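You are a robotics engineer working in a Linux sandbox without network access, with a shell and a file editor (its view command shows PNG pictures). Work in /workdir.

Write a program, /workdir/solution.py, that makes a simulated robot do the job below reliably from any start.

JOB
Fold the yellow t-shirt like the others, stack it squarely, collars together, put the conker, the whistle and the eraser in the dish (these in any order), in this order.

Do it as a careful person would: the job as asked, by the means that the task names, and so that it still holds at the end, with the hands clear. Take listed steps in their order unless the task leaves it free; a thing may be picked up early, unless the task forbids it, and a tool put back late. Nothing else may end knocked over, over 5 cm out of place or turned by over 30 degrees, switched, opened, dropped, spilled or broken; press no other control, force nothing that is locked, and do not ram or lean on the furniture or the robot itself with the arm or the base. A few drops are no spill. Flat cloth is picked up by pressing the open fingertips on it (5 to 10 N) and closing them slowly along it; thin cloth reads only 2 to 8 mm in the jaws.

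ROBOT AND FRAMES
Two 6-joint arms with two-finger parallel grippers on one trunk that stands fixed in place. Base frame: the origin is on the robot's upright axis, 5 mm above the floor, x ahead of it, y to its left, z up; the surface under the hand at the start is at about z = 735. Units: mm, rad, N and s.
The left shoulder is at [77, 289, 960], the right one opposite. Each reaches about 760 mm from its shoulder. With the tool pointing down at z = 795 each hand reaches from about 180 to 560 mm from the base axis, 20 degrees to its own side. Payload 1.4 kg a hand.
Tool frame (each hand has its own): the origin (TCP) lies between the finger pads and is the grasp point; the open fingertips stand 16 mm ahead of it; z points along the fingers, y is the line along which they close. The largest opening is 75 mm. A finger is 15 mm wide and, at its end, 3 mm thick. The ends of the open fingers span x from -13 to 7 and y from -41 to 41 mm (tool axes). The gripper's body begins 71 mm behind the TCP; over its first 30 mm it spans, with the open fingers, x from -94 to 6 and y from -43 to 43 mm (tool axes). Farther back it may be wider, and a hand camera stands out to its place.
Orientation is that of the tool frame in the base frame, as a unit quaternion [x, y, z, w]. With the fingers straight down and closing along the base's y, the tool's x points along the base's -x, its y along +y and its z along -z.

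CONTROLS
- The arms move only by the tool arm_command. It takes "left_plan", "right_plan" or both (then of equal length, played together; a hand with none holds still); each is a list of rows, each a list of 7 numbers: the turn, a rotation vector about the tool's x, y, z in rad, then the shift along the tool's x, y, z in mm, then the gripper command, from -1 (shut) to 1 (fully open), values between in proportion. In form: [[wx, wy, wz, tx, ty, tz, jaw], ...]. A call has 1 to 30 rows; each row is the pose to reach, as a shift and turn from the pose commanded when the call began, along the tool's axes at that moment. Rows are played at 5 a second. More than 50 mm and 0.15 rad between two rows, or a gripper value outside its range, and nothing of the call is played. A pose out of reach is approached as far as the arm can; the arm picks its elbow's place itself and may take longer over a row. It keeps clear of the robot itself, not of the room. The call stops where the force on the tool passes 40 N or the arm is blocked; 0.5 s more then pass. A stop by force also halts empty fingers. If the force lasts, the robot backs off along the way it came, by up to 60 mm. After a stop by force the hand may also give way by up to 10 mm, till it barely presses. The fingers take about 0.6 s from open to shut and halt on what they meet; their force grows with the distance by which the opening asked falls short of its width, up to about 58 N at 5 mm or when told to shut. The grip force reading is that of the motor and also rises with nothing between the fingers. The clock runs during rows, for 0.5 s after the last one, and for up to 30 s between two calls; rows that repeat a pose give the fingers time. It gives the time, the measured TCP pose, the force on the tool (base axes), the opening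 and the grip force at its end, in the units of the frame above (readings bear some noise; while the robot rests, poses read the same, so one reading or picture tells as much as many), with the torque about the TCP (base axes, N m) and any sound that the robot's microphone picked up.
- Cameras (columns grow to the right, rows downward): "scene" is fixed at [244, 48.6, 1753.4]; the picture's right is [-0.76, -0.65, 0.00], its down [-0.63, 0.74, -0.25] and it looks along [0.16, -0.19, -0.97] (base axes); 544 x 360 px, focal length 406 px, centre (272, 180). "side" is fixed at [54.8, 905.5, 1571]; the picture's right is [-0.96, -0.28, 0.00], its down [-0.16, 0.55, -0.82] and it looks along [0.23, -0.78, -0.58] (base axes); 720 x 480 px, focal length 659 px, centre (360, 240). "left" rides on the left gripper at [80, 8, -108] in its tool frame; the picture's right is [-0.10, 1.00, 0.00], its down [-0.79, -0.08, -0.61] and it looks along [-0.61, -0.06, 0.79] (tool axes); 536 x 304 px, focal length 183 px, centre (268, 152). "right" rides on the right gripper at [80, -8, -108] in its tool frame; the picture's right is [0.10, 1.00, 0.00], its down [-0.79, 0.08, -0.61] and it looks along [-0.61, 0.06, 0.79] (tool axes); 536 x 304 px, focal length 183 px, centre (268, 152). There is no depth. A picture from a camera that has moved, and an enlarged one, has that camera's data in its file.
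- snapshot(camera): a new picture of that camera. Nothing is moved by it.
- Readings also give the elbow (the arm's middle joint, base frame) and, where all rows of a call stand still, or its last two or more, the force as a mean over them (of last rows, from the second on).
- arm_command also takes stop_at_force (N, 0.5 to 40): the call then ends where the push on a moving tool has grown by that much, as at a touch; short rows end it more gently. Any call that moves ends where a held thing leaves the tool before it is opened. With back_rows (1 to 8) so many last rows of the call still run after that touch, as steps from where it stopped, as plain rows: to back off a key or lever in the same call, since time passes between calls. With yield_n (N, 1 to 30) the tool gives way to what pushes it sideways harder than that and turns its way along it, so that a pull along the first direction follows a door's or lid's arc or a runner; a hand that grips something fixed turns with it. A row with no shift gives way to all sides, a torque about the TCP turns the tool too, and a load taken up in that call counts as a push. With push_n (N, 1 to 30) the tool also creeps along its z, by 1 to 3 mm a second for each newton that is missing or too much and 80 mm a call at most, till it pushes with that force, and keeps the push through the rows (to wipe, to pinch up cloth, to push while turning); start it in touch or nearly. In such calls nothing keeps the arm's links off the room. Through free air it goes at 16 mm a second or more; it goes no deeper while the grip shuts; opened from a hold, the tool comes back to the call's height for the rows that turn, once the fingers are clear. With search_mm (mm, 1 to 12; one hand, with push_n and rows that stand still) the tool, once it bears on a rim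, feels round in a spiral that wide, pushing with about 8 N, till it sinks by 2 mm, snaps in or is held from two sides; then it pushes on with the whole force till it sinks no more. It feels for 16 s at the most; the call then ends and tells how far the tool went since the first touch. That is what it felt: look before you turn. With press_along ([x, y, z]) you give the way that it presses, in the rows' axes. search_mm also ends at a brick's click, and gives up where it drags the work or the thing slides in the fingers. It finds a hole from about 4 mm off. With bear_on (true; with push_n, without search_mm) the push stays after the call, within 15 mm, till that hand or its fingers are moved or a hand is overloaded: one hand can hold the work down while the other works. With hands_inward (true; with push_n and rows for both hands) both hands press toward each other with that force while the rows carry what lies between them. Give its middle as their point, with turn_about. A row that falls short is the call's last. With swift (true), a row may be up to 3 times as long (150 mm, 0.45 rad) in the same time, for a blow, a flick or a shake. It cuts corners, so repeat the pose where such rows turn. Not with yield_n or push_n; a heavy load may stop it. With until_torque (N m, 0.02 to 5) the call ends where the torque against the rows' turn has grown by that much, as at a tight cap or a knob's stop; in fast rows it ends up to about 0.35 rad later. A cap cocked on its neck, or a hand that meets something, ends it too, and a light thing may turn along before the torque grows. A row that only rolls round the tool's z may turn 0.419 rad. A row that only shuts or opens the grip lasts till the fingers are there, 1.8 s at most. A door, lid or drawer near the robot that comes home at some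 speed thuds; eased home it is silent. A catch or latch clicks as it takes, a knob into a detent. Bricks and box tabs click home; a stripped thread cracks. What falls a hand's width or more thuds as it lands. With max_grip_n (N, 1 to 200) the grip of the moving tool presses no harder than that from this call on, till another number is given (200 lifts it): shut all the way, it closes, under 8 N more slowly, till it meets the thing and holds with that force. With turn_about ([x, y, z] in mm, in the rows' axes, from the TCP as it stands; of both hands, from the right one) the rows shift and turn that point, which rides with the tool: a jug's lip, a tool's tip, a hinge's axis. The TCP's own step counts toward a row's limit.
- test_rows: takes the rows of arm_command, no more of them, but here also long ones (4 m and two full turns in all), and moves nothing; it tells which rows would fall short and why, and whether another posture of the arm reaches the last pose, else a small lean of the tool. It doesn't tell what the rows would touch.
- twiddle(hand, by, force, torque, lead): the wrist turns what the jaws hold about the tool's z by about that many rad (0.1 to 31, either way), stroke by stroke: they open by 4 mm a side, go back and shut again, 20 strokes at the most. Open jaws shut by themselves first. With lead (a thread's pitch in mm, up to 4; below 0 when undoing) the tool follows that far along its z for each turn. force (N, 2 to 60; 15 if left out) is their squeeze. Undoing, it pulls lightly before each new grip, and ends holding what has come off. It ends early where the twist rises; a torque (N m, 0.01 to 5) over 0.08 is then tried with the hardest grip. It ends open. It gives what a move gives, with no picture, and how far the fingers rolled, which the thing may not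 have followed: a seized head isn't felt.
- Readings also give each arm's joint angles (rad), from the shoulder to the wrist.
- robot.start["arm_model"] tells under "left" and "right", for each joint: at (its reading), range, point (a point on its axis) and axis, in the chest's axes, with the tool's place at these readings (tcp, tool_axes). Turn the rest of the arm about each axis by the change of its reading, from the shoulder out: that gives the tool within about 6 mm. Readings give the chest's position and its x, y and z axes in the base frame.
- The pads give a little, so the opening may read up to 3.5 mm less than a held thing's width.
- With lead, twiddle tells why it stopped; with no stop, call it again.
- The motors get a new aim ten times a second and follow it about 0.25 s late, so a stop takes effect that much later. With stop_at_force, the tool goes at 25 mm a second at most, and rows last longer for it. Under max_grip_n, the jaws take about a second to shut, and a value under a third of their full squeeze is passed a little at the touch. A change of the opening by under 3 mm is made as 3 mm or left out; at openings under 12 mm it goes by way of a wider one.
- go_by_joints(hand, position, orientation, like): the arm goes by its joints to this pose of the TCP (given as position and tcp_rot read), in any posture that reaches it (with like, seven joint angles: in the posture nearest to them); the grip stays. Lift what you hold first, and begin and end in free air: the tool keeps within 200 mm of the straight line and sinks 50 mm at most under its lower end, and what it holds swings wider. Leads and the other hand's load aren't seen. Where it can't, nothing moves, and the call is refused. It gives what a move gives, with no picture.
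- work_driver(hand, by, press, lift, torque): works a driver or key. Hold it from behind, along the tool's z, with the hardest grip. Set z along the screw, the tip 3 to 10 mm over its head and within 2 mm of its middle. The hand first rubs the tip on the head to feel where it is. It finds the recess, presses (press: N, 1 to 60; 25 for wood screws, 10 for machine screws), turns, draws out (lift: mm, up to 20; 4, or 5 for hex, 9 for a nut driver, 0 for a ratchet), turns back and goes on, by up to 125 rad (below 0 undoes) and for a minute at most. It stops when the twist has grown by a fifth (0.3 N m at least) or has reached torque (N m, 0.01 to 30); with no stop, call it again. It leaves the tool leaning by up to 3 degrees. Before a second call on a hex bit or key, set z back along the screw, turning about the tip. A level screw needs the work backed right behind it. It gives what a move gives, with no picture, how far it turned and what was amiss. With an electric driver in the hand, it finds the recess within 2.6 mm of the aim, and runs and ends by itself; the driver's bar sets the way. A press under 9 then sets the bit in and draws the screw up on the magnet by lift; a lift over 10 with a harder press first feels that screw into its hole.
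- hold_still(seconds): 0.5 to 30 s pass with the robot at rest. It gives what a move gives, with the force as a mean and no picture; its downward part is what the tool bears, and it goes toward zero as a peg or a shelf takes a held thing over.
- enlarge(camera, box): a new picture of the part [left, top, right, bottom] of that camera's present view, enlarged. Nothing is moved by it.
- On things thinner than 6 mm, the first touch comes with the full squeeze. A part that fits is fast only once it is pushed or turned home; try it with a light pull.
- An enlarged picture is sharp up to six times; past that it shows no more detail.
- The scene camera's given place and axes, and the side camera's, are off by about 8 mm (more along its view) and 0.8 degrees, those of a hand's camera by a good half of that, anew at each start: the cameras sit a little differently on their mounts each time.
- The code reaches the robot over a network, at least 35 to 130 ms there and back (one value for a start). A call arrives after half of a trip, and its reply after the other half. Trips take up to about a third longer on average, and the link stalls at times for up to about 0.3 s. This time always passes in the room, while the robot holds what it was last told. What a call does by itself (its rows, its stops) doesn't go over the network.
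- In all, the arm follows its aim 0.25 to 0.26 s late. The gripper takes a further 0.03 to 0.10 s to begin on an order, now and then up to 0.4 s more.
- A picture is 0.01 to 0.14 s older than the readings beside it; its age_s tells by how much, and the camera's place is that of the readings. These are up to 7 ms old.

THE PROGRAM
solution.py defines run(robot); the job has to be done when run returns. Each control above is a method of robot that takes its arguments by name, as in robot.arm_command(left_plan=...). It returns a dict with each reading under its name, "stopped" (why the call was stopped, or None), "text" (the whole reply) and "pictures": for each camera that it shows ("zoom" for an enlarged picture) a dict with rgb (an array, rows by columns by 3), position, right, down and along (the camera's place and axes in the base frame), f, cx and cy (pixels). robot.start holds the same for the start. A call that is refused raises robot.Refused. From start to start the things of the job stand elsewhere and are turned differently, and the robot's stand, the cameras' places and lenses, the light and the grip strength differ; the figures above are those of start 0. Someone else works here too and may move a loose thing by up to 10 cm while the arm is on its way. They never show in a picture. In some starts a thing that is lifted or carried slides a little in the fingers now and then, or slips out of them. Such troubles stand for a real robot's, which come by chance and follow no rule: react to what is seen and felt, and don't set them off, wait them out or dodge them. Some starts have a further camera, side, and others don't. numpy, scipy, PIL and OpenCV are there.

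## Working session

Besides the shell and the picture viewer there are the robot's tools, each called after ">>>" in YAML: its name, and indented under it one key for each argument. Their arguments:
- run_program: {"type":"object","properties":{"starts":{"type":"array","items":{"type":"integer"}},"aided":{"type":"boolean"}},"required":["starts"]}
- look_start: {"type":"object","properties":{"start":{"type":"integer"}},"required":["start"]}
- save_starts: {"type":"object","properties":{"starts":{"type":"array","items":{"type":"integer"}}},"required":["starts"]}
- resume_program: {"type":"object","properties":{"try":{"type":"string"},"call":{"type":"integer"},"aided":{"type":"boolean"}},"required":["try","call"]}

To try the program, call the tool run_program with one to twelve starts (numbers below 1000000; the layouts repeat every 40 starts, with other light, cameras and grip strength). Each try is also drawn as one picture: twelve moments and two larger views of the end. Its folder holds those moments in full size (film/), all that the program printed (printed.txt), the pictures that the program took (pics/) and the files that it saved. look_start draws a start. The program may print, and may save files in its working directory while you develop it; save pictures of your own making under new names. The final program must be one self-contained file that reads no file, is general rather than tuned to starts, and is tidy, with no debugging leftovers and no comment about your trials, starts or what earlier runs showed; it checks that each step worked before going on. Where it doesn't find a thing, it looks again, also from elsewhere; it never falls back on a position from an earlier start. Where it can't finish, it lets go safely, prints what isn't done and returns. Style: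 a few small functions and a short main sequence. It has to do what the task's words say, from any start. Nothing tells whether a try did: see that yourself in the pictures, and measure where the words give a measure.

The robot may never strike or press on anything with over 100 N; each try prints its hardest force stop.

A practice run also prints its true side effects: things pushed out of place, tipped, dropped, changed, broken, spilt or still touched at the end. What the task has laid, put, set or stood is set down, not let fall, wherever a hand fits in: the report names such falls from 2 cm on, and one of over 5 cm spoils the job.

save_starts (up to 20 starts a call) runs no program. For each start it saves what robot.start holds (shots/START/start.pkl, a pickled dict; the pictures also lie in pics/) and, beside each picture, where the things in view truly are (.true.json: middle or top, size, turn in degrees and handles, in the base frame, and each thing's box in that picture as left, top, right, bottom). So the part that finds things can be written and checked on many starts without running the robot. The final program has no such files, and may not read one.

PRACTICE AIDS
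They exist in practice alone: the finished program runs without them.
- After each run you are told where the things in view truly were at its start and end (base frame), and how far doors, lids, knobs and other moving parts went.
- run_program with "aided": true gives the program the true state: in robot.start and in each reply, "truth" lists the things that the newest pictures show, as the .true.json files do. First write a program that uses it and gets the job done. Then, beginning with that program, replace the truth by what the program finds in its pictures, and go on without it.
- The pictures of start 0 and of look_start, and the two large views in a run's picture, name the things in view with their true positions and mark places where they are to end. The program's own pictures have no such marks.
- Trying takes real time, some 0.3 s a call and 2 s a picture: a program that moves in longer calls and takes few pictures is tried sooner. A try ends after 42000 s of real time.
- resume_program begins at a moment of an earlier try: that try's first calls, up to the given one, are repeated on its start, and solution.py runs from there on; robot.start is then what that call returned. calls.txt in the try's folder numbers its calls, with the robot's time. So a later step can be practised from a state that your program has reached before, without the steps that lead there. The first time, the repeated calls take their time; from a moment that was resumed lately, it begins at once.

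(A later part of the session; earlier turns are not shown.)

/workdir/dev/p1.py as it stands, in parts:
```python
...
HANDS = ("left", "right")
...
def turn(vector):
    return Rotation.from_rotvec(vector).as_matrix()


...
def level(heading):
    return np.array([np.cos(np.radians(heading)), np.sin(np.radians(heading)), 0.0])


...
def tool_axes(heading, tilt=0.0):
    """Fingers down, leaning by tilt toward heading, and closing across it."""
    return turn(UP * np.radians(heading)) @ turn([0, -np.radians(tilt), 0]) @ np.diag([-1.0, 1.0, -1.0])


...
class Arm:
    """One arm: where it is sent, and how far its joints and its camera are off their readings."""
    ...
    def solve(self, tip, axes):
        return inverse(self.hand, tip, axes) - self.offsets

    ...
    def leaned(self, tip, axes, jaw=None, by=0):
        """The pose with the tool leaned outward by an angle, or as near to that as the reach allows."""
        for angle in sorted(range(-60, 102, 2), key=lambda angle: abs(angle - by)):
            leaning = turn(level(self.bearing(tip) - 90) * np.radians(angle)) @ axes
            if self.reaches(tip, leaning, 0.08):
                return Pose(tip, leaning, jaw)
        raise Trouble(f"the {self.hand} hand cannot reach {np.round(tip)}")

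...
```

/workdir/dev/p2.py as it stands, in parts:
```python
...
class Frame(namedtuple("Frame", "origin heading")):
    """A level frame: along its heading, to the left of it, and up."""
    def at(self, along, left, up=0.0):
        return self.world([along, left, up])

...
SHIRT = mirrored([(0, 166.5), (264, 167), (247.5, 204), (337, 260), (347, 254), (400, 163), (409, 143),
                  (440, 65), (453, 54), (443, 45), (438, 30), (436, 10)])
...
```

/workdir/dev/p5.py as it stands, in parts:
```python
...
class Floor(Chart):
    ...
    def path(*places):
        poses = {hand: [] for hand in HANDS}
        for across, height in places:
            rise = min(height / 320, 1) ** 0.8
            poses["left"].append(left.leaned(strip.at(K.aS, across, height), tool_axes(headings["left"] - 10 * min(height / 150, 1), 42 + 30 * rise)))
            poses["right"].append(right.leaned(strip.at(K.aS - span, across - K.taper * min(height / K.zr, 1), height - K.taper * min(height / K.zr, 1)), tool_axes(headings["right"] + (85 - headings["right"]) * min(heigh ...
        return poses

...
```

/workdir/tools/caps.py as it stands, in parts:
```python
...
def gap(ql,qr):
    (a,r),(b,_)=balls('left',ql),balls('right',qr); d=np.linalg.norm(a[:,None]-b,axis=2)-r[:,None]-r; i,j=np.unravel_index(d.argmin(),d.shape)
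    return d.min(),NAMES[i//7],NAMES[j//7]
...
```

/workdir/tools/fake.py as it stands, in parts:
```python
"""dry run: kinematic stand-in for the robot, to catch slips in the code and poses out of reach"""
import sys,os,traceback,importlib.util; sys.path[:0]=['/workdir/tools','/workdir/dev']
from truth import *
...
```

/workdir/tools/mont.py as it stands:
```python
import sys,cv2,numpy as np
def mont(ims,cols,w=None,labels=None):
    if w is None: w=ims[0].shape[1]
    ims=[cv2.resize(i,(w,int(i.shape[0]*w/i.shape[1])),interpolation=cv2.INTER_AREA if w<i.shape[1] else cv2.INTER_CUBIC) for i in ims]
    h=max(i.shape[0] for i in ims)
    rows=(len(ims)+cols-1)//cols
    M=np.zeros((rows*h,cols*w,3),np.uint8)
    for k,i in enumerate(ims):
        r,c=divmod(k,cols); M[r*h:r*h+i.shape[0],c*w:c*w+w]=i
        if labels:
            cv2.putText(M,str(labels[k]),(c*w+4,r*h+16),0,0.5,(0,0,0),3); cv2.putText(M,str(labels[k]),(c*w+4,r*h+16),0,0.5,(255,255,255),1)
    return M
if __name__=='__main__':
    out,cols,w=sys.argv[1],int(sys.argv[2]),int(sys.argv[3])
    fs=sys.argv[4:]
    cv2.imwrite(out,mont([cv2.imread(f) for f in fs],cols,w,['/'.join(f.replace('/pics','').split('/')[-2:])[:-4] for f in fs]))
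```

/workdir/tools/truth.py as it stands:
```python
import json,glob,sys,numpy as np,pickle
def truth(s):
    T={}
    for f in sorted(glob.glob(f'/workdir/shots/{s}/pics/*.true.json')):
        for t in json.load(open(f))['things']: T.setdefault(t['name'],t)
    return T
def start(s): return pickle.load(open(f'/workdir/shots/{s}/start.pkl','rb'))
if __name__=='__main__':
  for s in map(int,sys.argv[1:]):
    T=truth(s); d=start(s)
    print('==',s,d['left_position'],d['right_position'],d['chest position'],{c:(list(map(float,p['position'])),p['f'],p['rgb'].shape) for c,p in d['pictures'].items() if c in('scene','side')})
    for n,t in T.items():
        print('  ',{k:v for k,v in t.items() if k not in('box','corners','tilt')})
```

>>> run_program:
  starts: [0,1,2,3,4,5,6,7,8,12,14,19]
  aided: true

```text
start 0: the program ran to its end; ended at 315 s after 163 calls; force stops 0; side effects: none; picture: runs/011_start0/film.png
truly, at the start (base frame, mm): yellow t-shirt middle [524.0, 205.0, 737.0], its own corners (two of the hem, then the upper outer ends) [[325.0, 410.0, 737.0], [266.0, 82.0, 737.0], [592.0, -64.0, 738.0], [681.0, 433.0, 738.0]], the middle of its top edge [723.0, 169.0, 737.0], 100% lying open; conker middle [267.0, -93.0, 747.0], turned 78.0 degrees; finds dish top [281.0, -281.0, 739.0], turned -96.0 degrees; whistle middle [352.0, -82.0, 744.0], turned 168.0 degrees; eraser middle [427.0, -71.0, 743.0], turned -39.0 degrees; dish middle [281.0, -281.0, 749.0], turned -96.0 degrees; folded green t-shirt middle [486.0, -241.0, 787.0], turned -100.0 degrees; folded white t-shirt middle [488.0, -251.0, 766.0], turned -99.0 degrees; folded blue t-shirt middle [494.0, -248.0, 745.0], turned -102.0 degrees
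truly, at the end (base frame, mm): yellow t-shirt middle [454.0, -239.0, 810.0], its own corners (two of the hem, then the upper outer ends) [[578.0, -170.0, 806.0], [561.0, -280.0, 807.0], [526.0, -234.0, 809.0], [440.0, -295.0, 807.0]], the middle of its top edge [545.0, -297.0, 816.0], 27% lying open; conker middle [289.0, -260.0, 751.0], turned -78.0 degrees; finds dish top [284.0, -284.0, 739.0], turned -96.0 degrees; whistle middle [270.0, -308.0, 748.0], turned 95.0 degrees; eraser middle [304.0, -308.0, 747.0], turned 54.0 degrees

start 1: the program ran to its end; ended at 267 s after 128 calls; force stops 0; side effects: none; picture: runs/011_start1/film.png
truly, at the start (base frame, mm): yellow t-shirt middle [618.0, 228.0, 736.0], its own corners (two of the hem, then the upper outer ends) [[405.0, 417.0, 735.0], [371.0, 86.0, 736.0], [707.0, -35.0, 737.0], [758.0, 468.0, 737.0]], the middle of its top edge [820.0, 207.0, 735.0], 100% lying open; conker middle [363.0, -63.0, 746.0], turned 159.0 degrees; finds dish top [397.0, -254.0, 738.0], turned -97.0 degrees; whistle middle [442.0, -121.0, 743.0], turned -68.0 degrees; eraser middle [435.0, -34.0, 742.0], turned -79.0 degrees; dish middle [397.0, -254.0, 748.0], turned -97.0 degrees; folded green t-shirt middle [633.0, -180.0, 786.0], turned -91.0 degrees; folded white t-shirt middle [639.0, -186.0, 764.0], turned -90.0 degrees; folded blue t-shirt middle [642.0, -182.0, 744.0], turned -93.0 degrees
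truly, at the end (base frame, mm): yellow t-shirt middle [611.0, -183.0, 810.0], its own corners (two of the hem, then the upper outer ends) [[709.0, -125.0, 799.0], [706.0, -242.0, 802.0], [669.0, -169.0, 810.0], [662.0, -193.0, 802.0]], the middle of its top edge [714.0, -184.0, 799.0], 29% lying open; conker middle [404.0, -220.0, 750.0], turned -152.0 degrees; finds dish top [397.0, -254.0, 738.0], turned -97.0 degrees; whistle middle [381.0, -276.0, 747.0], turned 98.0 degrees; eraser middle [413.0, -279.0, 746.0], turned -97.0 degrees

start 2: the program ran to its end; ended at 264 s after 135 calls; force stops 0; side effects: none; picture: runs/011_start2/film.png
truly, at the start (base frame, mm): yellow t-shirt middle [587.0, 276.0, 749.0], its own corners (two of the hem, then the upper outer ends) [[360.0, 449.0, 749.0], [350.0, 117.0, 749.0], [693.0, 21.0, 750.0], [709.0, 525.0, 750.0]], the middle of its top edge [789.0, 270.0, 749.0], 100% lying open; conker middle [434.0, -116.0, 759.0], turned -83.0 degrees; finds dish top [423.0, -271.0, 751.0], turned -88.0 degrees; whistle middle [368.0, -9.0, 756.0], turned -33.0 degrees; eraser middle [437.0, -16.0, 755.0], turned 12.0 degrees; dish middle [423.0, -271.0, 761.0], turned -88.0 degrees
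truly, at the end (base frame, mm): yellow t-shirt middle [618.0, -212.0, 829.0], its own corners (two of the hem, then the upper outer ends) [[687.0, -187.0, 811.0], [699.0, -269.0, 818.0], [682.0, -187.0, 836.0], [660.0, -245.0, 828.0]], the middle of its top edge [718.0, -223.0, 811.0], 25% lying open; conker middle [432.0, -304.0, 763.0], turned -169.0 degrees; finds dish top [425.0, -271.0, 751.0], turned -88.0 degrees; whistle middle [415.0, -249.0, 760.0], turned -73.0 degrees; eraser middle [452.0, -247.0, 759.0], turned 93.0 degrees

start 3: the program ran to its end; ended at 251 s after 128 calls; force stops 0; side effects: none; picture: runs/011_start3/film.png
truly, at the start (base frame, mm): yellow t-shirt middle [546.0, 248.0, 747.0], its own corners (two of the hem, then the upper outer ends) [[324.0, 427.0, 746.0], [305.0, 95.0, 747.0], [647.0, -10.0, 747.0], [675.0, 494.0, 747.0]], the middle of its top edge [749.0, 237.0, 746.0], 100% lying open; conker middle [379.0, -108.0, 756.0], turned 124.0 degrees; finds dish top [390.0, -218.0, 748.0], turned -94.0 degrees; whistle middle [331.0, -36.0, 753.0], turned -136.0 degrees; eraser middle [412.0, -39.0, 752.0], turned 18.0 degrees; dish middle [390.0, -218.0, 758.0], turned -94.0 degrees; folded green t-shirt middle [595.0, -153.0, 796.0], turned -86.0 degrees; folded white t-shirt middle [601.0, -156.0, 775.0], turned -85.0 degrees; folded blue t-shirt middle [606.0, -152.0, 754.0], turned -87.0 degrees
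truly, at the end (base frame, mm): yellow t-shirt middle [580.0, -160.0, 820.0], its own corners (two of the hem, then the upper outer ends) [[672.0, -72.0, 813.0], [681.0, -214.0, 816.0], [634.0, -136.0, 818.0], [652.0, -146.0, 817.0]], the middle of its top edge [685.0, -170.0, 812.0], 30% lying open; conker middle [391.0, -184.0, 760.0], turned 142.0 degrees; finds dish top [393.0, -216.0, 748.0], turned -96.0 degrees; whistle middle [407.0, -231.0, 757.0], turned -102.0 degrees; eraser middle [368.0, -236.0, 756.0], turned -95.0 degrees
truly, parts that move: lever nutcracker lever turns from 0 (shut) to 100 (open) degrees: -0 at the start, -0 to -0 on the way, -0 at the end

start 4: the program ran to its end; ended at 284 s after 149 calls; force stops 0; side effects: none; picture: runs/011_start4/film.png
truly, at the start (base frame, mm): yellow t-shirt middle [546.0, 333.0, 743.0], its own corners (two of the hem, then the upper outer ends) [[325.0, 514.0, 742.0], [304.0, 182.0, 743.0], [645.0, 74.0, 744.0], [677.0, 578.0, 744.0]], the middle of its top edge [748.0, 320.0, 742.0], 100% lying open; conker middle [417.0, 73.0, 753.0], turned -129.0 degrees; finds dish top [341.0, -154.0, 745.0], turned -88.0 degrees; whistle middle [371.0, -31.0, 750.0], turned -123.0 degrees; eraser middle [297.0, -43.0, 749.0], turned -108.0 degrees; dish middle [341.0, -154.0, 755.0], turned -88.0 degrees; folded green t-shirt middle [574.0, -101.0, 793.0], turned -92.0 degrees; folded white t-shirt middle [577.0, -109.0, 771.0], turned -91.0 degrees; folded blue t-shirt middle [583.0, -105.0, 751.0], turned -94.0 degrees
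truly, at the end (base frame, mm): yellow t-shirt middle [544.0, -105.0, 817.0], its own corners (two of the hem, then the upper outer ends) [[659.0, -74.0, 812.0], [653.0, -140.0, 813.0], [609.0, -82.0, 820.0], [572.0, -156.0, 818.0]], the middle of its top edge [641.0, -130.0, 824.0], 26% lying open; conker middle [341.0, -184.0, 757.0], turned 85.0 degrees; finds dish top [341.0, -154.0, 745.0], turned -88.0 degrees; whistle middle [356.0, -125.0, 754.0], turned -82.0 degrees; eraser middle [324.0, -136.0, 753.0], turned -102.0 degrees

start 5: the program ran to its end; ended at 268 s after 129 calls; force stops 0; side effects: none; picture: runs/011_start5/film.png
truly, at the start (base frame, mm): yellow t-shirt middle [576.0, 228.0, 745.0], its own corners (two of the hem, then the upper outer ends) [[353.0, 407.0, 744.0], [336.0, 74.0, 745.0], [677.0, -30.0, 746.0], [703.0, 474.0, 746.0]], the middle of its top edge [778.0, 218.0, 744.0], 100% lying open; conker middle [433.0, -119.0, 755.0], turned -101.0 degrees; finds dish top [390.0, -280.0, 747.0], turned -103.0 degrees; whistle middle [353.0, -150.0, 752.0], turned 149.0 degrees; eraser middle [390.0, -10.0, 751.0], turned 122.0 degrees; dish middle [390.0, -280.0, 757.0], turned -103.0 degrees
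truly, at the end (base frame, mm): yellow t-shirt middle [598.0, -223.0, 821.0], its own corners (two of the hem, then the upper outer ends) [[682.0, -151.0, 809.0], [673.0, -274.0, 807.0], [678.0, -196.0, 819.0], [677.0, -203.0, 806.0]], the middle of its top edge [703.0, -248.0, 807.0], 28% lying open; conker middle [399.0, -249.0, 759.0], turned -24.0 degrees; finds dish top [390.0, -280.0, 747.0], turned -103.0 degrees; whistle middle [369.0, -288.0, 756.0], turned -81.0 degrees; eraser middle [406.0, -305.0, 755.0], turned -102.0 degrees

start 6: the program ran to its end; ended at 362 s after 174 calls; force stops 0; side effects: none; picture: runs/011_start6/film.png
truly, at the start (base frame, mm): yellow t-shirt middle [518.0, 432.0, 738.0], its own corners (two of the hem, then the upper outer ends) [[278.0, 587.0, 738.0], [295.0, 254.0, 739.0], [645.0, 186.0, 739.0], [620.0, 690.0, 739.0]], the middle of its top edge [720.0, 443.0, 738.0], 100% lying open; conker middle [421.0, 157.0, 748.0], turned -109.0 degrees; finds dish top [386.0, -63.0, 740.0], turned -81.0 degrees; whistle middle [494.0, 158.0, 745.0], turned 3.0 degrees; eraser middle [293.0, 208.0, 744.0], turned -80.0 degrees; dish middle [386.0, -63.0, 750.0], turned -81.0 degrees; folded green t-shirt middle [595.0, -19.0, 788.0], turned -85.0 degrees; folded white t-shirt middle [599.0, -26.0, 767.0], turned -84.0 degrees; folded blue t-shirt middle [604.0, -21.0, 746.0], turned -86.0 degrees
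truly, at the end (base frame, mm): yellow t-shirt middle [570.0, -18.0, 814.0], its own corners (two of the hem, then the upper outer ends) [[656.0, 18.0, 809.0], [666.0, -43.0, 807.0], [631.0, 22.0, 822.0], [643.0, -53.0, 814.0]], the middle of its top edge [673.0, -23.0, 803.0], 26% lying open; conker middle [387.0, -98.0, 752.0], turned 73.0 degrees; finds dish top [384.0, -64.0, 740.0], turned -80.0 degrees; whistle middle [396.0, -31.0, 749.0], turned -78.0 degrees; eraser middle [374.0, -30.0, 756.0], turned -123.0 degrees

start 7: the program ran to its end; ended at 280 s after 141 calls; force stops 0; side effects: none; picture: runs/011_start7/film.png
truly, at the start (base frame, mm): yellow t-shirt middle [592.0, 191.0, 737.0], its own corners (two of the hem, then the upper outer ends) [[381.0, 383.0, 737.0], [342.0, 53.0, 737.0], [676.0, -73.0, 738.0], [735.0, 428.0, 738.0]], the middle of its top edge [793.0, 167.0, 737.0], 100% lying open; conker middle [335.0, -158.0, 747.0], turned 176.0 degrees; finds dish top [379.0, -309.0, 739.0], turned -93.0 degrees; whistle middle [349.0, -57.0, 744.0], turned -10.0 degrees; eraser middle [424.0, -48.0, 743.0], turned -29.0 degrees; dish middle [379.0, -309.0, 749.0], turned -93.0 degrees; folded green t-shirt middle [582.0, -209.0, 787.0], turned -91.0 degrees; folded white t-shirt middle [588.0, -214.0, 766.0], turned -90.0 degrees; folded blue t-shirt middle [592.0, -210.0, 745.0], turned -92.0 degrees
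truly, at the end (base frame, mm): yellow t-shirt middle [569.0, -203.0, 811.0], its own corners (two of the hem, then the upper outer ends) [[670.0, -169.0, 804.0], [674.0, -285.0, 809.0], [657.0, -174.0, 808.0], [617.0, -214.0, 803.0]], the middle of its top edge [676.0, -179.0, 806.0], 29% lying open; conker middle [376.0, -275.0, 751.0], turned -102.0 degrees; finds dish top [379.0, -309.0, 739.0], turned -93.0 degrees; whistle middle [394.0, -331.0, 748.0], turned -90.0 degrees; eraser middle [362.0, -322.0, 747.0], turned 88.0 degrees

start 8: the program ran to its end; ended at 253 s after 129 calls; force stops 0; side effects: none; picture: runs/011_start8/film.png
truly, at the start (base frame, mm): yellow t-shirt middle [506.0, 297.0, 751.0], its own corners (two of the hem, then the upper outer ends) [[271.0, 458.0, 750.0], [278.0, 126.0, 751.0], [626.0, 47.0, 751.0], [616.0, 551.0, 751.0]], the middle of its top edge [709.0, 301.0, 750.0], 100% lying open; conker middle [394.0, -104.0, 760.0], turned -7.0 degrees; finds dish top [362.0, -211.0, 752.0], turned -80.0 degrees; whistle middle [317.0, 35.0, 757.0], turned 61.0 degrees; eraser middle [389.0, 41.0, 756.0], turned 10.0 degrees; dish middle [362.0, -211.0, 762.0], turned -80.0 degrees
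truly, at the end (base frame, mm): yellow t-shirt middle [568.0, -99.0, 826.0], its own corners (two of the hem, then the upper outer ends) [[650.0, -59.0, 814.0], [666.0, -175.0, 820.0], [660.0, -64.0, 817.0], [615.0, -130.0, 816.0]], the middle of its top edge [672.0, -71.0, 814.0], 27% lying open; conker middle [368.0, -241.0, 764.0], turned -80.0 degrees; finds dish top [362.0, -211.0, 752.0], turned -80.0 degrees; whistle middle [372.0, -192.0, 761.0], turned -78.0 degrees; eraser middle [339.0, -195.0, 763.0], turned -67.0 degrees

start 12: the program ran to its end; ended at 260 s after 129 calls; force stops 0; side effects: none; picture: runs/011_start12/film.png
truly, at the start (base frame, mm): yellow t-shirt middle [483.0, 201.0, 742.0], its own corners (two of the hem, then the upper outer ends) [[271.0, 393.0, 741.0], [234.0, 62.0, 742.0], [569.0, -62.0, 743.0], [625.0, 439.0, 743.0]], the middle of its top edge [684.0, 179.0, 741.0], 100% lying open; conker middle [401.0, -21.0, 752.0], turned 74.0 degrees; finds dish top [280.0, -260.0, 744.0], turned -102.0 degrees; whistle middle [245.0, -112.0, 749.0], turned -158.0 degrees; eraser middle [286.0, -17.0, 748.0], turned 10.0 degrees; folded green t-shirt middle [493.0, -196.0, 792.0], turned -83.0 degrees; folded white t-shirt middle [500.0, -197.0, 770.0], turned -82.0 degrees; dish middle [280.0, -260.0, 754.0], turned -102.0 degrees; folded blue t-shirt middle [505.0, -190.0, 750.0], turned -85.0 degrees; folding card middle [769.0, -175.0, 872.0], turned -90.0 degrees
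truly, at the end (base frame, mm): yellow t-shirt middle [472.0, -192.0, 821.0], its own corners (two of the hem, then the upper outer ends) [[567.0, -126.0, 808.0], [566.0, -196.0, 813.0], [524.0, -153.0, 830.0], [502.0, -229.0, 816.0]], the middle of its top edge [575.0, -186.0, 809.0], 24% lying open; conker middle [290.0, -229.0, 756.0], turned -54.0 degrees; finds dish top [284.0, -259.0, 744.0], turned -101.0 degrees; whistle middle [291.0, -276.0, 753.0], turned -53.0 degrees; eraser middle [260.0, -276.0, 752.0], turned -85.0 degrees
truly, parts that move: lever nutcracker lever turns from 0 (shut) to 100 (open) degrees: -0 at the start, -0 to -0 on the way, -0 at the end

start 14: the program ran to its end; ended at 266 s after 141 calls; force stops 0; side effects: none; picture: runs/011_start14/film.png
truly, at the start (base frame, mm): yellow t-shirt middle [479.0, 170.0, 735.0], its own corners (two of the hem, then the upper outer ends) [[278.0, 372.0, 734.0], [223.0, 44.0, 735.0], [551.0, -97.0, 735.0], [633.0, 401.0, 735.0]], the middle of its top edge [679.0, 137.0, 734.0], 100% lying open; conker middle [304.0, -75.0, 744.0], turned -6.0 degrees; finds dish top [268.0, -314.0, 736.0], turned -96.0 degrees; whistle middle [381.0, -30.0, 741.0], turned -143.0 degrees; eraser middle [390.0, -100.0, 740.0], turned -112.0 degrees; folded green t-shirt middle [471.0, -276.0, 784.0], turned -90.0 degrees; folded white t-shirt middle [478.0, -278.0, 763.0], turned -89.0 degrees; dish middle [268.0, -314.0, 746.0], turned -96.0 degrees; folded blue t-shirt middle [483.0, -274.0, 742.0], turned -91.0 degrees; folding card middle [742.0, -218.0, 865.0], turned -97.0 degrees
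truly, at the end (base frame, mm): yellow t-shirt middle [455.0, -281.0, 810.0], its own corners (two of the hem, then the upper outer ends) [[549.0, -245.0, 807.0], [559.0, -328.0, 804.0], [521.0, -264.0, 822.0], [482.0, -311.0, 799.0]], the middle of its top edge [554.0, -308.0, 808.0], 26% lying open; conker middle [270.0, -280.0, 748.0], turned -7.0 degrees; finds dish top [268.0, -314.0, 736.0], turned -96.0 degrees; whistle middle [246.0, -325.0, 745.0], turned -92.0 degrees; eraser middle [280.0, -332.0, 744.0], turned -80.0 degrees; dish middle [268.0, -314.0, 746.0], turned -96.0 degrees
truly, parts that move: lever nutcracker lever turns from 0 (shut) to 100 (open) degrees: -0 at the start, -0 to -0 on the way, -0 at the end

start 19: the program ran to its end; ended at 338 s after 164 calls; force stops 0; side effects: none; picture: runs/011_start19/film.png
truly, at the start (base frame, mm): yellow t-shirt middle [485.0, 421.0, 745.0], its own corners (two of the hem, then the upper outer ends) [[239.0, 567.0, 744.0], [269.0, 235.0, 745.0], [621.0, 180.0, 745.0], [577.0, 683.0, 745.0]], the middle of its top edge [687.0, 439.0, 744.0], 100% lying open; conker middle [344.0, -21.0, 755.0], turned -56.0 degrees; finds dish top [390.0, -130.0, 747.0], turned -81.0 degrees; whistle middle [446.0, 136.0, 752.0], turned -85.0 degrees; eraser middle [344.0, 141.0, 751.0], turned 152.0 degrees; dish middle [390.0, -130.0, 757.0], turned -81.0 degrees; folded green t-shirt middle [595.0, -10.0, 795.0], turned -79.0 degrees; folded white t-shirt middle [602.0, -12.0, 773.0], turned -78.0 degrees; folded blue t-shirt middle [607.0, -7.0, 753.0], turned -81.0 degrees
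truly, at the end (base frame, mm): yellow t-shirt middle [574.0, -15.0, 820.0], its own corners (two of the hem, then the upper outer ends) [[664.0, 76.0, 814.0], [686.0, -40.0, 814.0], [628.0, 41.0, 821.0], [630.0, -41.0, 814.0]], the middle of its top edge [682.0, -21.0, 815.0], 27% lying open; conker middle [421.0, -163.0, 759.0], turned 27.0 degrees; finds dish top [400.0, -131.0, 747.0], turned -83.0 degrees; whistle middle [378.0, -110.0, 756.0], turned -97.0 degrees; eraser middle [421.0, -124.0, 758.0], turned 125.0 degrees
```

```bash
cd /workdir && cat > tools/sum.sh <<'E'
#!/bin/bash
cd /workdir; for d in $(ls -d runs/$1_start* | sort -V); do echo -n "== ${d##*start} "; grep -v -E "^None|^CAL|^  File|^    |^Traceback|^THING|^PLAN|^SHOULDER|^FAR 0.0|${2:-XXX}" $d/out.txt | uniq | sed -E 's/ +/ /g; s/\. / /g; s/\.\]/]/g; s/, /,/g; s/PINCH (.)[a-z]*/P\1/; s/SHIRT //; s/ corners / /; s/ size None//; s/open //' | cut -c1-190 | tr '\n' '|'; echo; done
E
cat > tools/top.py <<'E'
"""rectified end pictures: tools/top.py RUN out.png [strip]"""
import sys,glob,pickle,cv2,json,numpy as np,re
sys.path[:0]=['/workdir/tools']
from truth import *
ims=[]
for d in sorted(glob.glob(f'/workdir/runs/{sys.argv[1]}_start*'),key=lambda d:int(d.split('start')[1])):
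    try: im=cv2.imread(d+'/x_top.png'); im.shape
    except AttributeError: continue
    cv2.putText(im,d.split('start')[1],(4,18),0,.6,(255,255,255),2); ims.append(im)
n=6
while len(ims)%n: ims.append(ims[0]*0)
cv2.imwrite(sys.argv[2],np.vstack([np.hstack(ims[i:i+n]) for i in range(0,len(ims),n)]))
E
chmod +x tools/sum.sh; tools/sum.sh 011; python3 tools/mont.py view/a.png 4 400 $(ls runs/011_start*/x_5strip_scene.png | sort -V); python3 tools/mont.py view/b.png 4 450 $(ls runs/011_start*/x_9end_scene.png | sort -V)
```

```text
== 0 {'inset': 30,'tl2': 30,'tr2': 30}|Pr 0 2.6 2.6 76 38 [-1 4 5]|Pl 0 3.5 3.5 -18 34 [ 1 -1 0]|HOLD 3.5 2.6|STRIP [218.1 5.2 8 ] 0.8 len 443 widths [160 164 167 168 168 163 158 171 195]|strip [[-2,54,1],[13,-52,1],[365,51,14],[311,-78,0]] neck [425 -3 1] top 26 0.5|Pl 0 6.2 6.2 -69 30 [-17 -1 -0]|Pr 0 5.3 5.3 61 30 [-5 4 5]|HOLD 5.5 5.1|end [[72,73,76],[81,-30,70],[36,3,78],[-31,-75,70]] neck [ 74 -60 80] top 112 0.28|FINAL [-117.4 -104.3] [104.2 109 ] 3|Trying again,as the fingers missed a small thing|
== 1 {'rows': 12}|Pr 0 3.5 3.5 80 38 [-4 2 3]|Pl 0 4.2 3.8 -16 34 [-5 0 -3]|HOLD 3.8 3.5|STRIP [213 7.6 8 ] -1.8 len 453 widths [163 168 172 176 178 185 190 199 220]|strip [[-6,89,-15],[19,-58,-3],[369,50,1],[297,-74,-3]] neck [426 2 -3] top 25 0.53|Pl 0 5.9 5.2 -76 26 [-18 -2 -5]|Pr 0 6.3 4.5 54 30 [-11 6 1]|FAR -12.0|HOLD 4.5 4.2|end [[79,52,61],[75,-65,64],[38,8,72],[31,-16,64]] neck [83 -7 61] top 109 0.29|FINAL [-119.4 -116.5] [ 94.9 113 ] -87|
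== 2 {'bH': -70,'gH': 30,'aH': 26}|Pr 0 4.5 4.5 84 38 [-2 3 5]|Pl 0 3.6 3.6 -9 34 [-2 -1 0]|HOLD 3.3 2.1|STRIP [218.9 -0.3 8 ] -0.8 len 443 widths [159 160 162 164 164 163 160 159 177]|strip [[3,-1,-7],[21,-72,-1],[368,38,13],[314,-79,2]] neck [424 -7 3] top 32 0.48|Pl 0 4.5 4.5 -79 26 [-21 2 -1]|Pr 0 4.8 4.5 51 32 [-9 8 2]|FAR -54.0|HOLD 4.5 4.5|end [[37,16,65],[51,-66,72],[32,16,90],[11,-43,82]] neck [ 68 -19 65] top 119 0.25|FINAL [-117.9 -113.5] [92.2 89.8] 4|
== 3 {'F2': 12}|Pr 0 2.6 2.6 82 38 [-4 1 3]|Pl 0 3.6 3.6 -10 34 [-2 1 -1]|HOLD 3.3 2.6|STRIP [215.8 1.9 8 ] 7.1 len 436 widths [180 166 172 175 177 161 141 128 123]|strip [[-2,42,3],[20,-55,3],[376,42,8],[307,-59,3]] neck [428 8 3] top 34 0.51|Pl 0 4.0 3.6 -71 26 [-23 -2 -2]|Pr 0 6.3 6.3 59 30 [-16 6 0]|HOLD 3.6 5.9|end [[88,73,70],[82,-69,73],[43,13,75],[60,1,74]] neck [ 90 -26 69] top 111 0.3|FINAL [-115.9 -120.8] [100.8 110.1] -92|
== 4 Pr 0 2.7 2.7 86 38 [-5 3 1]|Pl 0 4.1 4.1 -3 34 [ 0 -1 3]|HOLD 4.1 2.5|STRIP [223.5 3.4 8 ] 1.9 len 441 widths [162 151 161 166 171 173 173 172 188]|strip [[4,28,-9],[23,-61,-2],[376,47,8],[321,-65,-2]] neck [431 6 -2] top 29 0.5|Pl 0 6.2 5.3 -68 26 [-14 -5 -0]|Pr 0 4.8 4.8 62 32 [-12 4 -2]|HOLD 5.2 4.6|end [[89,30,68],[85,-36,69],[39,20,76],[5,-55,74]] neck [ 73 -27 80] top 105 0.26|FINAL [-128.8 -117.4] [89.1 86.3] -3|Trying again,as the fingers missed a small thing|
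== 5 {'aH': 50}|Pr 0 3.6 3.6 82 38 [-3 1 2]|Pl 0 4.0 4.0 -17 34 [-0 -1 0]|HOLD 3.6 3.3|STRIP [217.2 -0.7 8 ] 0.1 len 424 widths [149 154 158 160 162 164 169 185 203]|strip [[20,96,1],[49,-58,1],[359,51,11],[314,-82,1]] neck [418 4 1] top 31 0.46|Pl 0 4.3 4.0 -70 26 [-17 2 -2]|Pr 0 4.0 3.6 60 30 [-11 -0 -1]|FAR -22.0|HOLD 3.6 3.3|end [[78,70,66],[64,-52,64],[72,26,76],[71,19,63]] neck [ 95 -27 64] top 111 0.28|FINAL [-108.4 -118.3] [116.3 106.7] 84|
== 6 Pr 0 2.7 2.7 95 38 [-7 -1 -4]|Pl 0 3.6 3.6 7 34 [-1 -1 -4]|HOLD 3.6 2.7|STRIP [217.2 -2.3 8 ] 2.1 len 430 widths [152 164 157 162 161 158 156 157 172]|strip [[20,35,-2],[26,-70,-2],[369,55,4],[342,-88,-3]] neck [433 -2 -2] top 24 0.46|Pl 0 5.0 5.0 -60 26 [-19 -9 -4]|Pr 0 6.1 5.0 70 34 [-15 0 -7]|HOLD 4.8 4.8|end [[72,26,69],[75,-35,67],[47,33,82],[52,-43,74]] neck [ 84 -16 63] top 105 0.26|FINAL [-122.8 -101.4] [98.2 94.9] 0|
== 7 {'inset': 30,'tl2': 30,'tr2': 30}|Pr 0 2.6 2.6 78 38 [-6 0 0]|Pl 0 3.9 3.9 -19 34 [-1 0 -0]|HOLD 3.9 2.6|STRIP [212.3 5.4 8 ] 0.3 len 441 widths [160 165 169 172 172 175 179 181 193]|strip [[-3,58,-3],[20,-51,0],[372,58,10],[316,-60,0]] neck [423 9 1] top 29 0.5|Pl 0 4.7 4.7 -74 30 [-15 3 -2]|Pr 0 6.0 5.2 56 30 [-13 2 -1]|HOLD 4.4 5.2|end [[95,44,68],[101,-71,73],[82,39,72],[43,-1,67]] neck [101 35 70] top 115 0.29|FINAL [-109 -110.6] [114.1 113.8] -86|Trying again,as a small thing is no longer where it was|
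== 8 {'F2': 6.5}|Pr 0 2.9 2.9 87 38 [-3 1 5]|Pl 0 3.5 3.5 -2 34 [-3 0 -2]|HOLD 3.5 2.9|STRIP [218.1 -2 8 ] 1.7 len 436 widths [151 159 161 160 158 154 155 164 199]|strip [[15,67,1],[25,-68,1],[373,56,10],[334,-85,0]] neck [431 -14 1] top 29 0.47|Pl 0 6.2 6.2 -68 26 [-17 2 -1]|Pr 0 4.0 3.9 62 28 [-5 2 3]|HOLD 4.9 3.6|end [[81,14,65],[74,-103,71],[90,7,68],[33,-49,67]] neck [100 -2 65] top 111 0.27|FINAL [-108.3 -114.2] [113 96.6] 3|
== 12 {'F2': 12,'inset': 30,'tl2': 30,'tr2': 30}|Pr 0 2.9 2.9 80 38 [-5 3 4]|Pl 0 3.4 3.4 -16 34 [-5 -0 -2]|HOLD 3.4 2.7|STRIP [215.1 2.8 8 ] 0.8 len 450 widths [157 162 166 167 172 175 178 182 191]|strip [[-7,49,1],[17,-50,1],[368,44,8],[316,-81,1]] neck [428 1 1] top 29 0.51|Pl 0 6.7 6.5 -65 30 [-16 -1 -3]|Pr 0 4.8 4.6 65 30 [-12 4 1]|HOLD 6.5 4.6|end [[84,54,68],[72,-15,73],[38,34,90],[4,-37,76]] neck [83 -7 69] top 114 0.24|FINAL [-113.6 -93.1] [96.5 97.5] -2|
== 14 {'inset': 30,'tl2': 30,'tr2': 30,'rows': 12}|Pr 0 2.7 2.7 76 38 [-5 2 2]|Pl 0 3.4 3.4 -21 34 [ 1 -2 2]|HOLD 3.4 2.7|STRIP [213.1 7.7 8 ] 0.7 len 444 widths [160 166 167 168 169 168 171 185 200]|strip [[-12,44,1],[13,-60,1],[362,63,12],[299,-58,0]] neck [420 9 1] top 29 0.51|Pl 0 7.1 6.8 -69 30 [-16 -4 -0]|Pr 0 6.1 6.1 61 30 [-6 2 -0]|HOLD 6.8 4.8|end [[79,32,74],[87,-51,71],[50,14,89],[10,-33,66]] neck [ 82 -31 75] top 108 0.26|FINAL [-112.1 -111.8] [109.2 94.8] -11|Trying again,as a small thing is no longer where it was|
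== 19 Pr 0 2.7 2.7 96 38 [-4 3 -0]|Pl 0 3.4 3.4 8 34 [-3 1 -0]|HOLD 3.4 2.7|STRIP [219.7 3.3 8 ] 0.1 len 441 widths [151 157 165 163 163 165 167 166 184]|strip [[6,75,-2],[18,-48,0],[367,42,5],[315,-81,0]] neck [430 -2 0] top 27 0.47|Pl 0 4.9 4.9 -62 26 [-19 -5 -0]|Pr 0 4.6 4.6 58 34 [-8 7 1]|HOLD 4.6 4.6|end [[90,63,70],[87,-55,70],[47,36,77],[32,-44,70]] neck [ 87 -36 71] top 111 0.27|FINAL [-114.2 -116.9] [111.4 100.5] 0|
```

View /workdir/view/a.png

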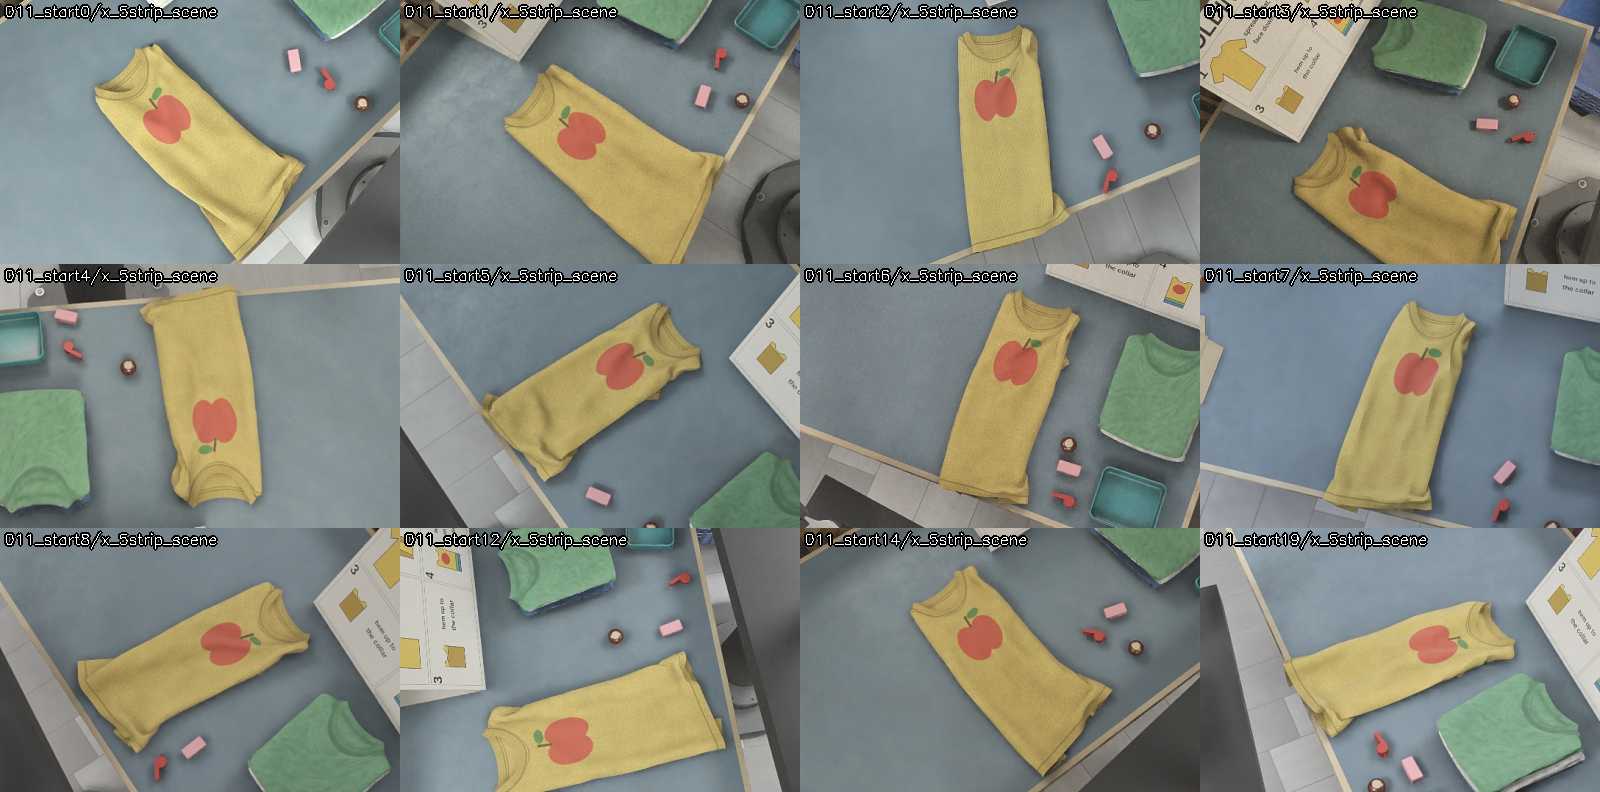

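View /workdir/view/b.png

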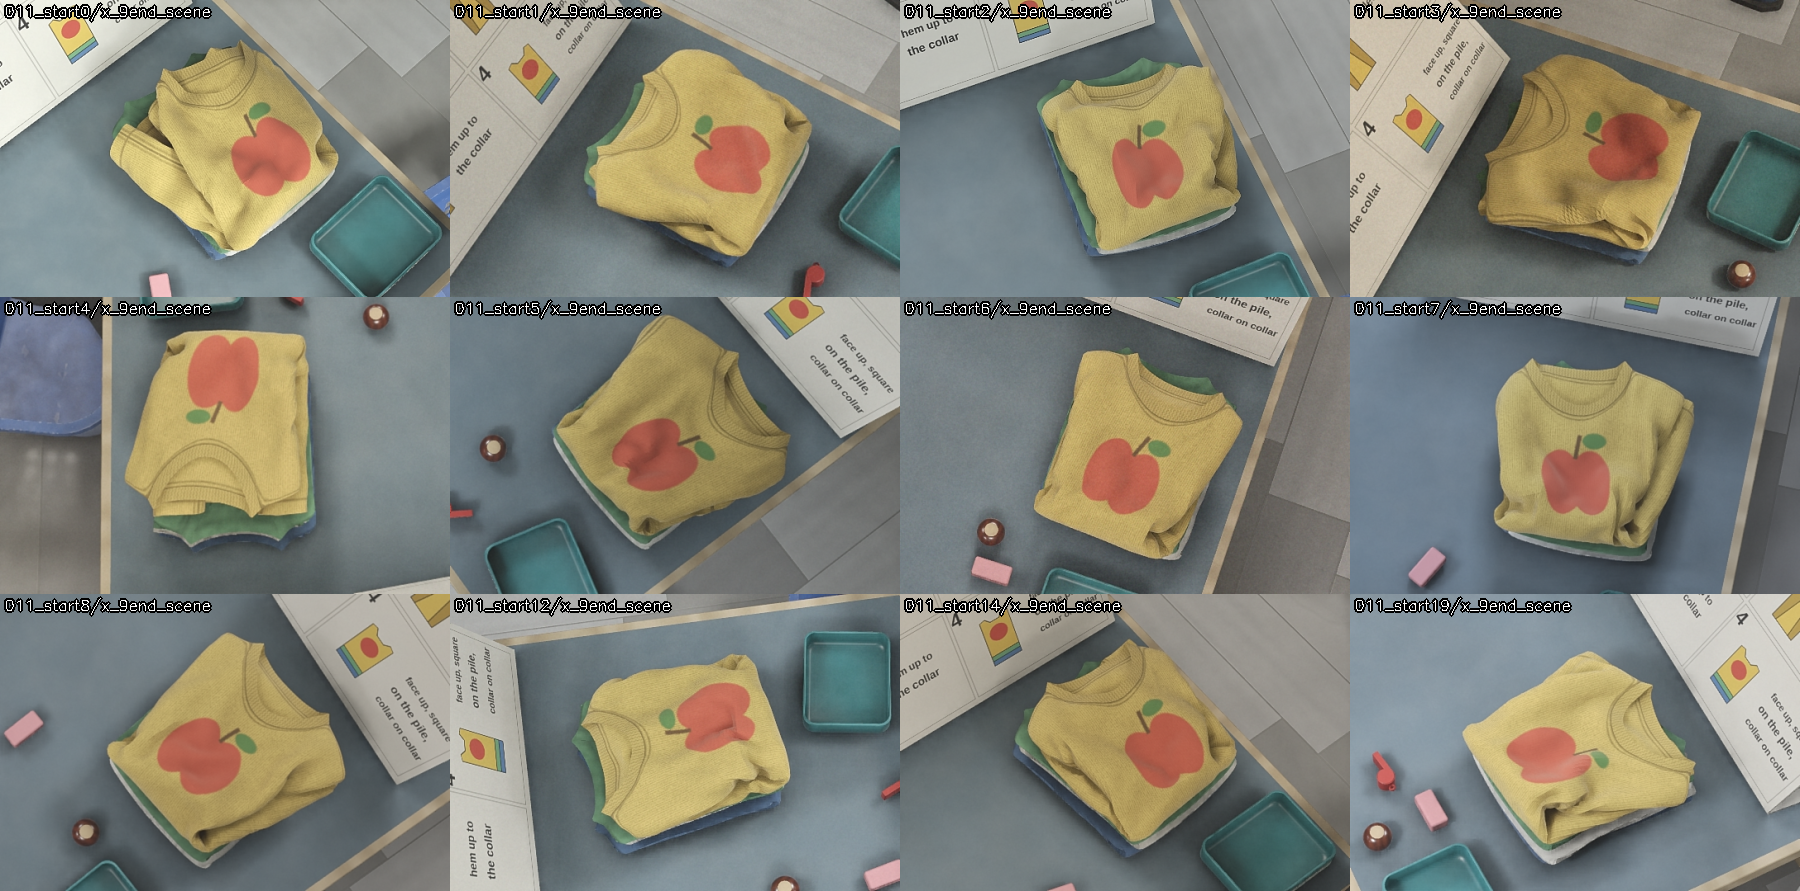

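```bash
cd /workdir && cat > tools/t5.py <<'E'
from lay import *
R={h+k:v for h in HANDS for k,v in{'_finger_gap':0,'_joint angles':[0]*7,'_position':[0,0,0],'_tcp_rot':[0,1,0,0],'_ft_force':0}.items()}
L,Rr=Arm('left',R),Arm('right',R)
def q(a,p): return np.insert(a.solve(p.tip,p.axes),2,0)
for px,py,ph in[(645,-207,0),(595,-153,4),(595,-10,11),(471,-276,0),(486,-241,-10)]:
    P=Frame(np.array([px,py,740.]),ph)
    for name,b,z in(('end',72,88),('turn',-100,250)):
        print(px,py,name,end=': ')
        for hr in(60,90):
            for tr in(-20,0,20,35):
                best=[]
                for rl in(0,40,70):
                    try:
                        pr=Rr.leaned(P.at(58,b,z),tool_axes(ph+hr,tr)); pl=L.leaned(P.at(-97,b,z),turn(level(ph)*np.radians(-rl))@tool_axes(ph,0))
                        best.append(str(round(caps.gap(q(L,pl),q(Rr,pr))[0])))
                    except Trouble: best.append('x')
                print(f'h{hr}t{tr}:'+','.join(best),end=' ')
        print()
E
python3 tools/t5.py; python3 tools/mont.py view/a.png 3 560 runs/011_start{1,7,12}/x_{6hang,7over,8laid}_side.png
```

```text
645 -207 end: h60t-20:-41,3,25 h60t0:-3,32,28 h60t20:40,37,37 h60t35:61,46,55 h90t-20:-52,-26,12 h90t0:-14,1,4 h90t20:33,19,32 h90t35:44,42,61 
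645 -207 turn: h60t-20:44,x,x h60t0:60,x,x h60t20:55,x,x h60t35:56,x,x h90t-20:32,x,x h90t0:44,x,x h90t20:57,x,x h90t35:55,x,x 
595 -153 end: h60t-20:-73,-32,23 h60t0:-42,12,35 h60t20:-3,26,43 h60t35:25,37,59 h90t-20:-53,-63,15 h90t0:-55,-3,-4 h90t20:2,3,26 h90t35:15,8,57 
595 -153 turn: h60t-20:0,12,14 h60t0:44,39,42 h60t20:62,46,44 h60t35:70,59,63 h90t-20:-16,6,18 h90t0:28,1,1 h90t20:42,27,34 h90t35:61,54,62 
595 -10 end: h60t-20:-52,0,23 h60t0:-52,20,16 h60t20:-47,14,32 h60t35:-16,14,51 h90t-20:-24,-16,4 h90t0:-57,0,9 h90t20:-41,7,38 h90t35:4,25,65 
595 -10 turn: h60t-20:-37,-26,13 h60t0:-6,18,19 h60t20:31,10,12 h60t35:41,18,35 h90t-20:-46,-51,-2 h90t0:-14,-1,-1 h90t20:32,17,28 h90t35:40,31,44 
471 -276 end: h60t-20:-9,16,31 h60t0:7,35,56 h60t20:32,23,70 h60t35:32,37,69 h90t-20:-21,-2,32 h90t0:12,20,31 h90t20:39,33,44 h90t35:45,31,66 
471 -276 turn: h60t-20:21,39,x h60t0:47,56,x h60t20:50,81,x h60t35:56,88,x h90t-20:33,29,x h90t0:45,31,x h90t20:54,42,x h90t35:29,19,x 
486 -241 end: h60t-20:-16,-7,25 h60t0:2,20,50 h60t20:25,23,68 h60t35:29,37,69 h90t-20:-38,-34,25 h90t0:-6,10,25 h90t20:31,33,44 h90t35:45,31,66 
486 -241 turn: h60t-20:30,32,24 h60t0:56,51,51 h60t20:67,78,75 h60t35:86,90,83 h90t-20:19,19,24 h90t0:47,29,21 h90t20:63,45,41 h90t35:75,62,66 
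```

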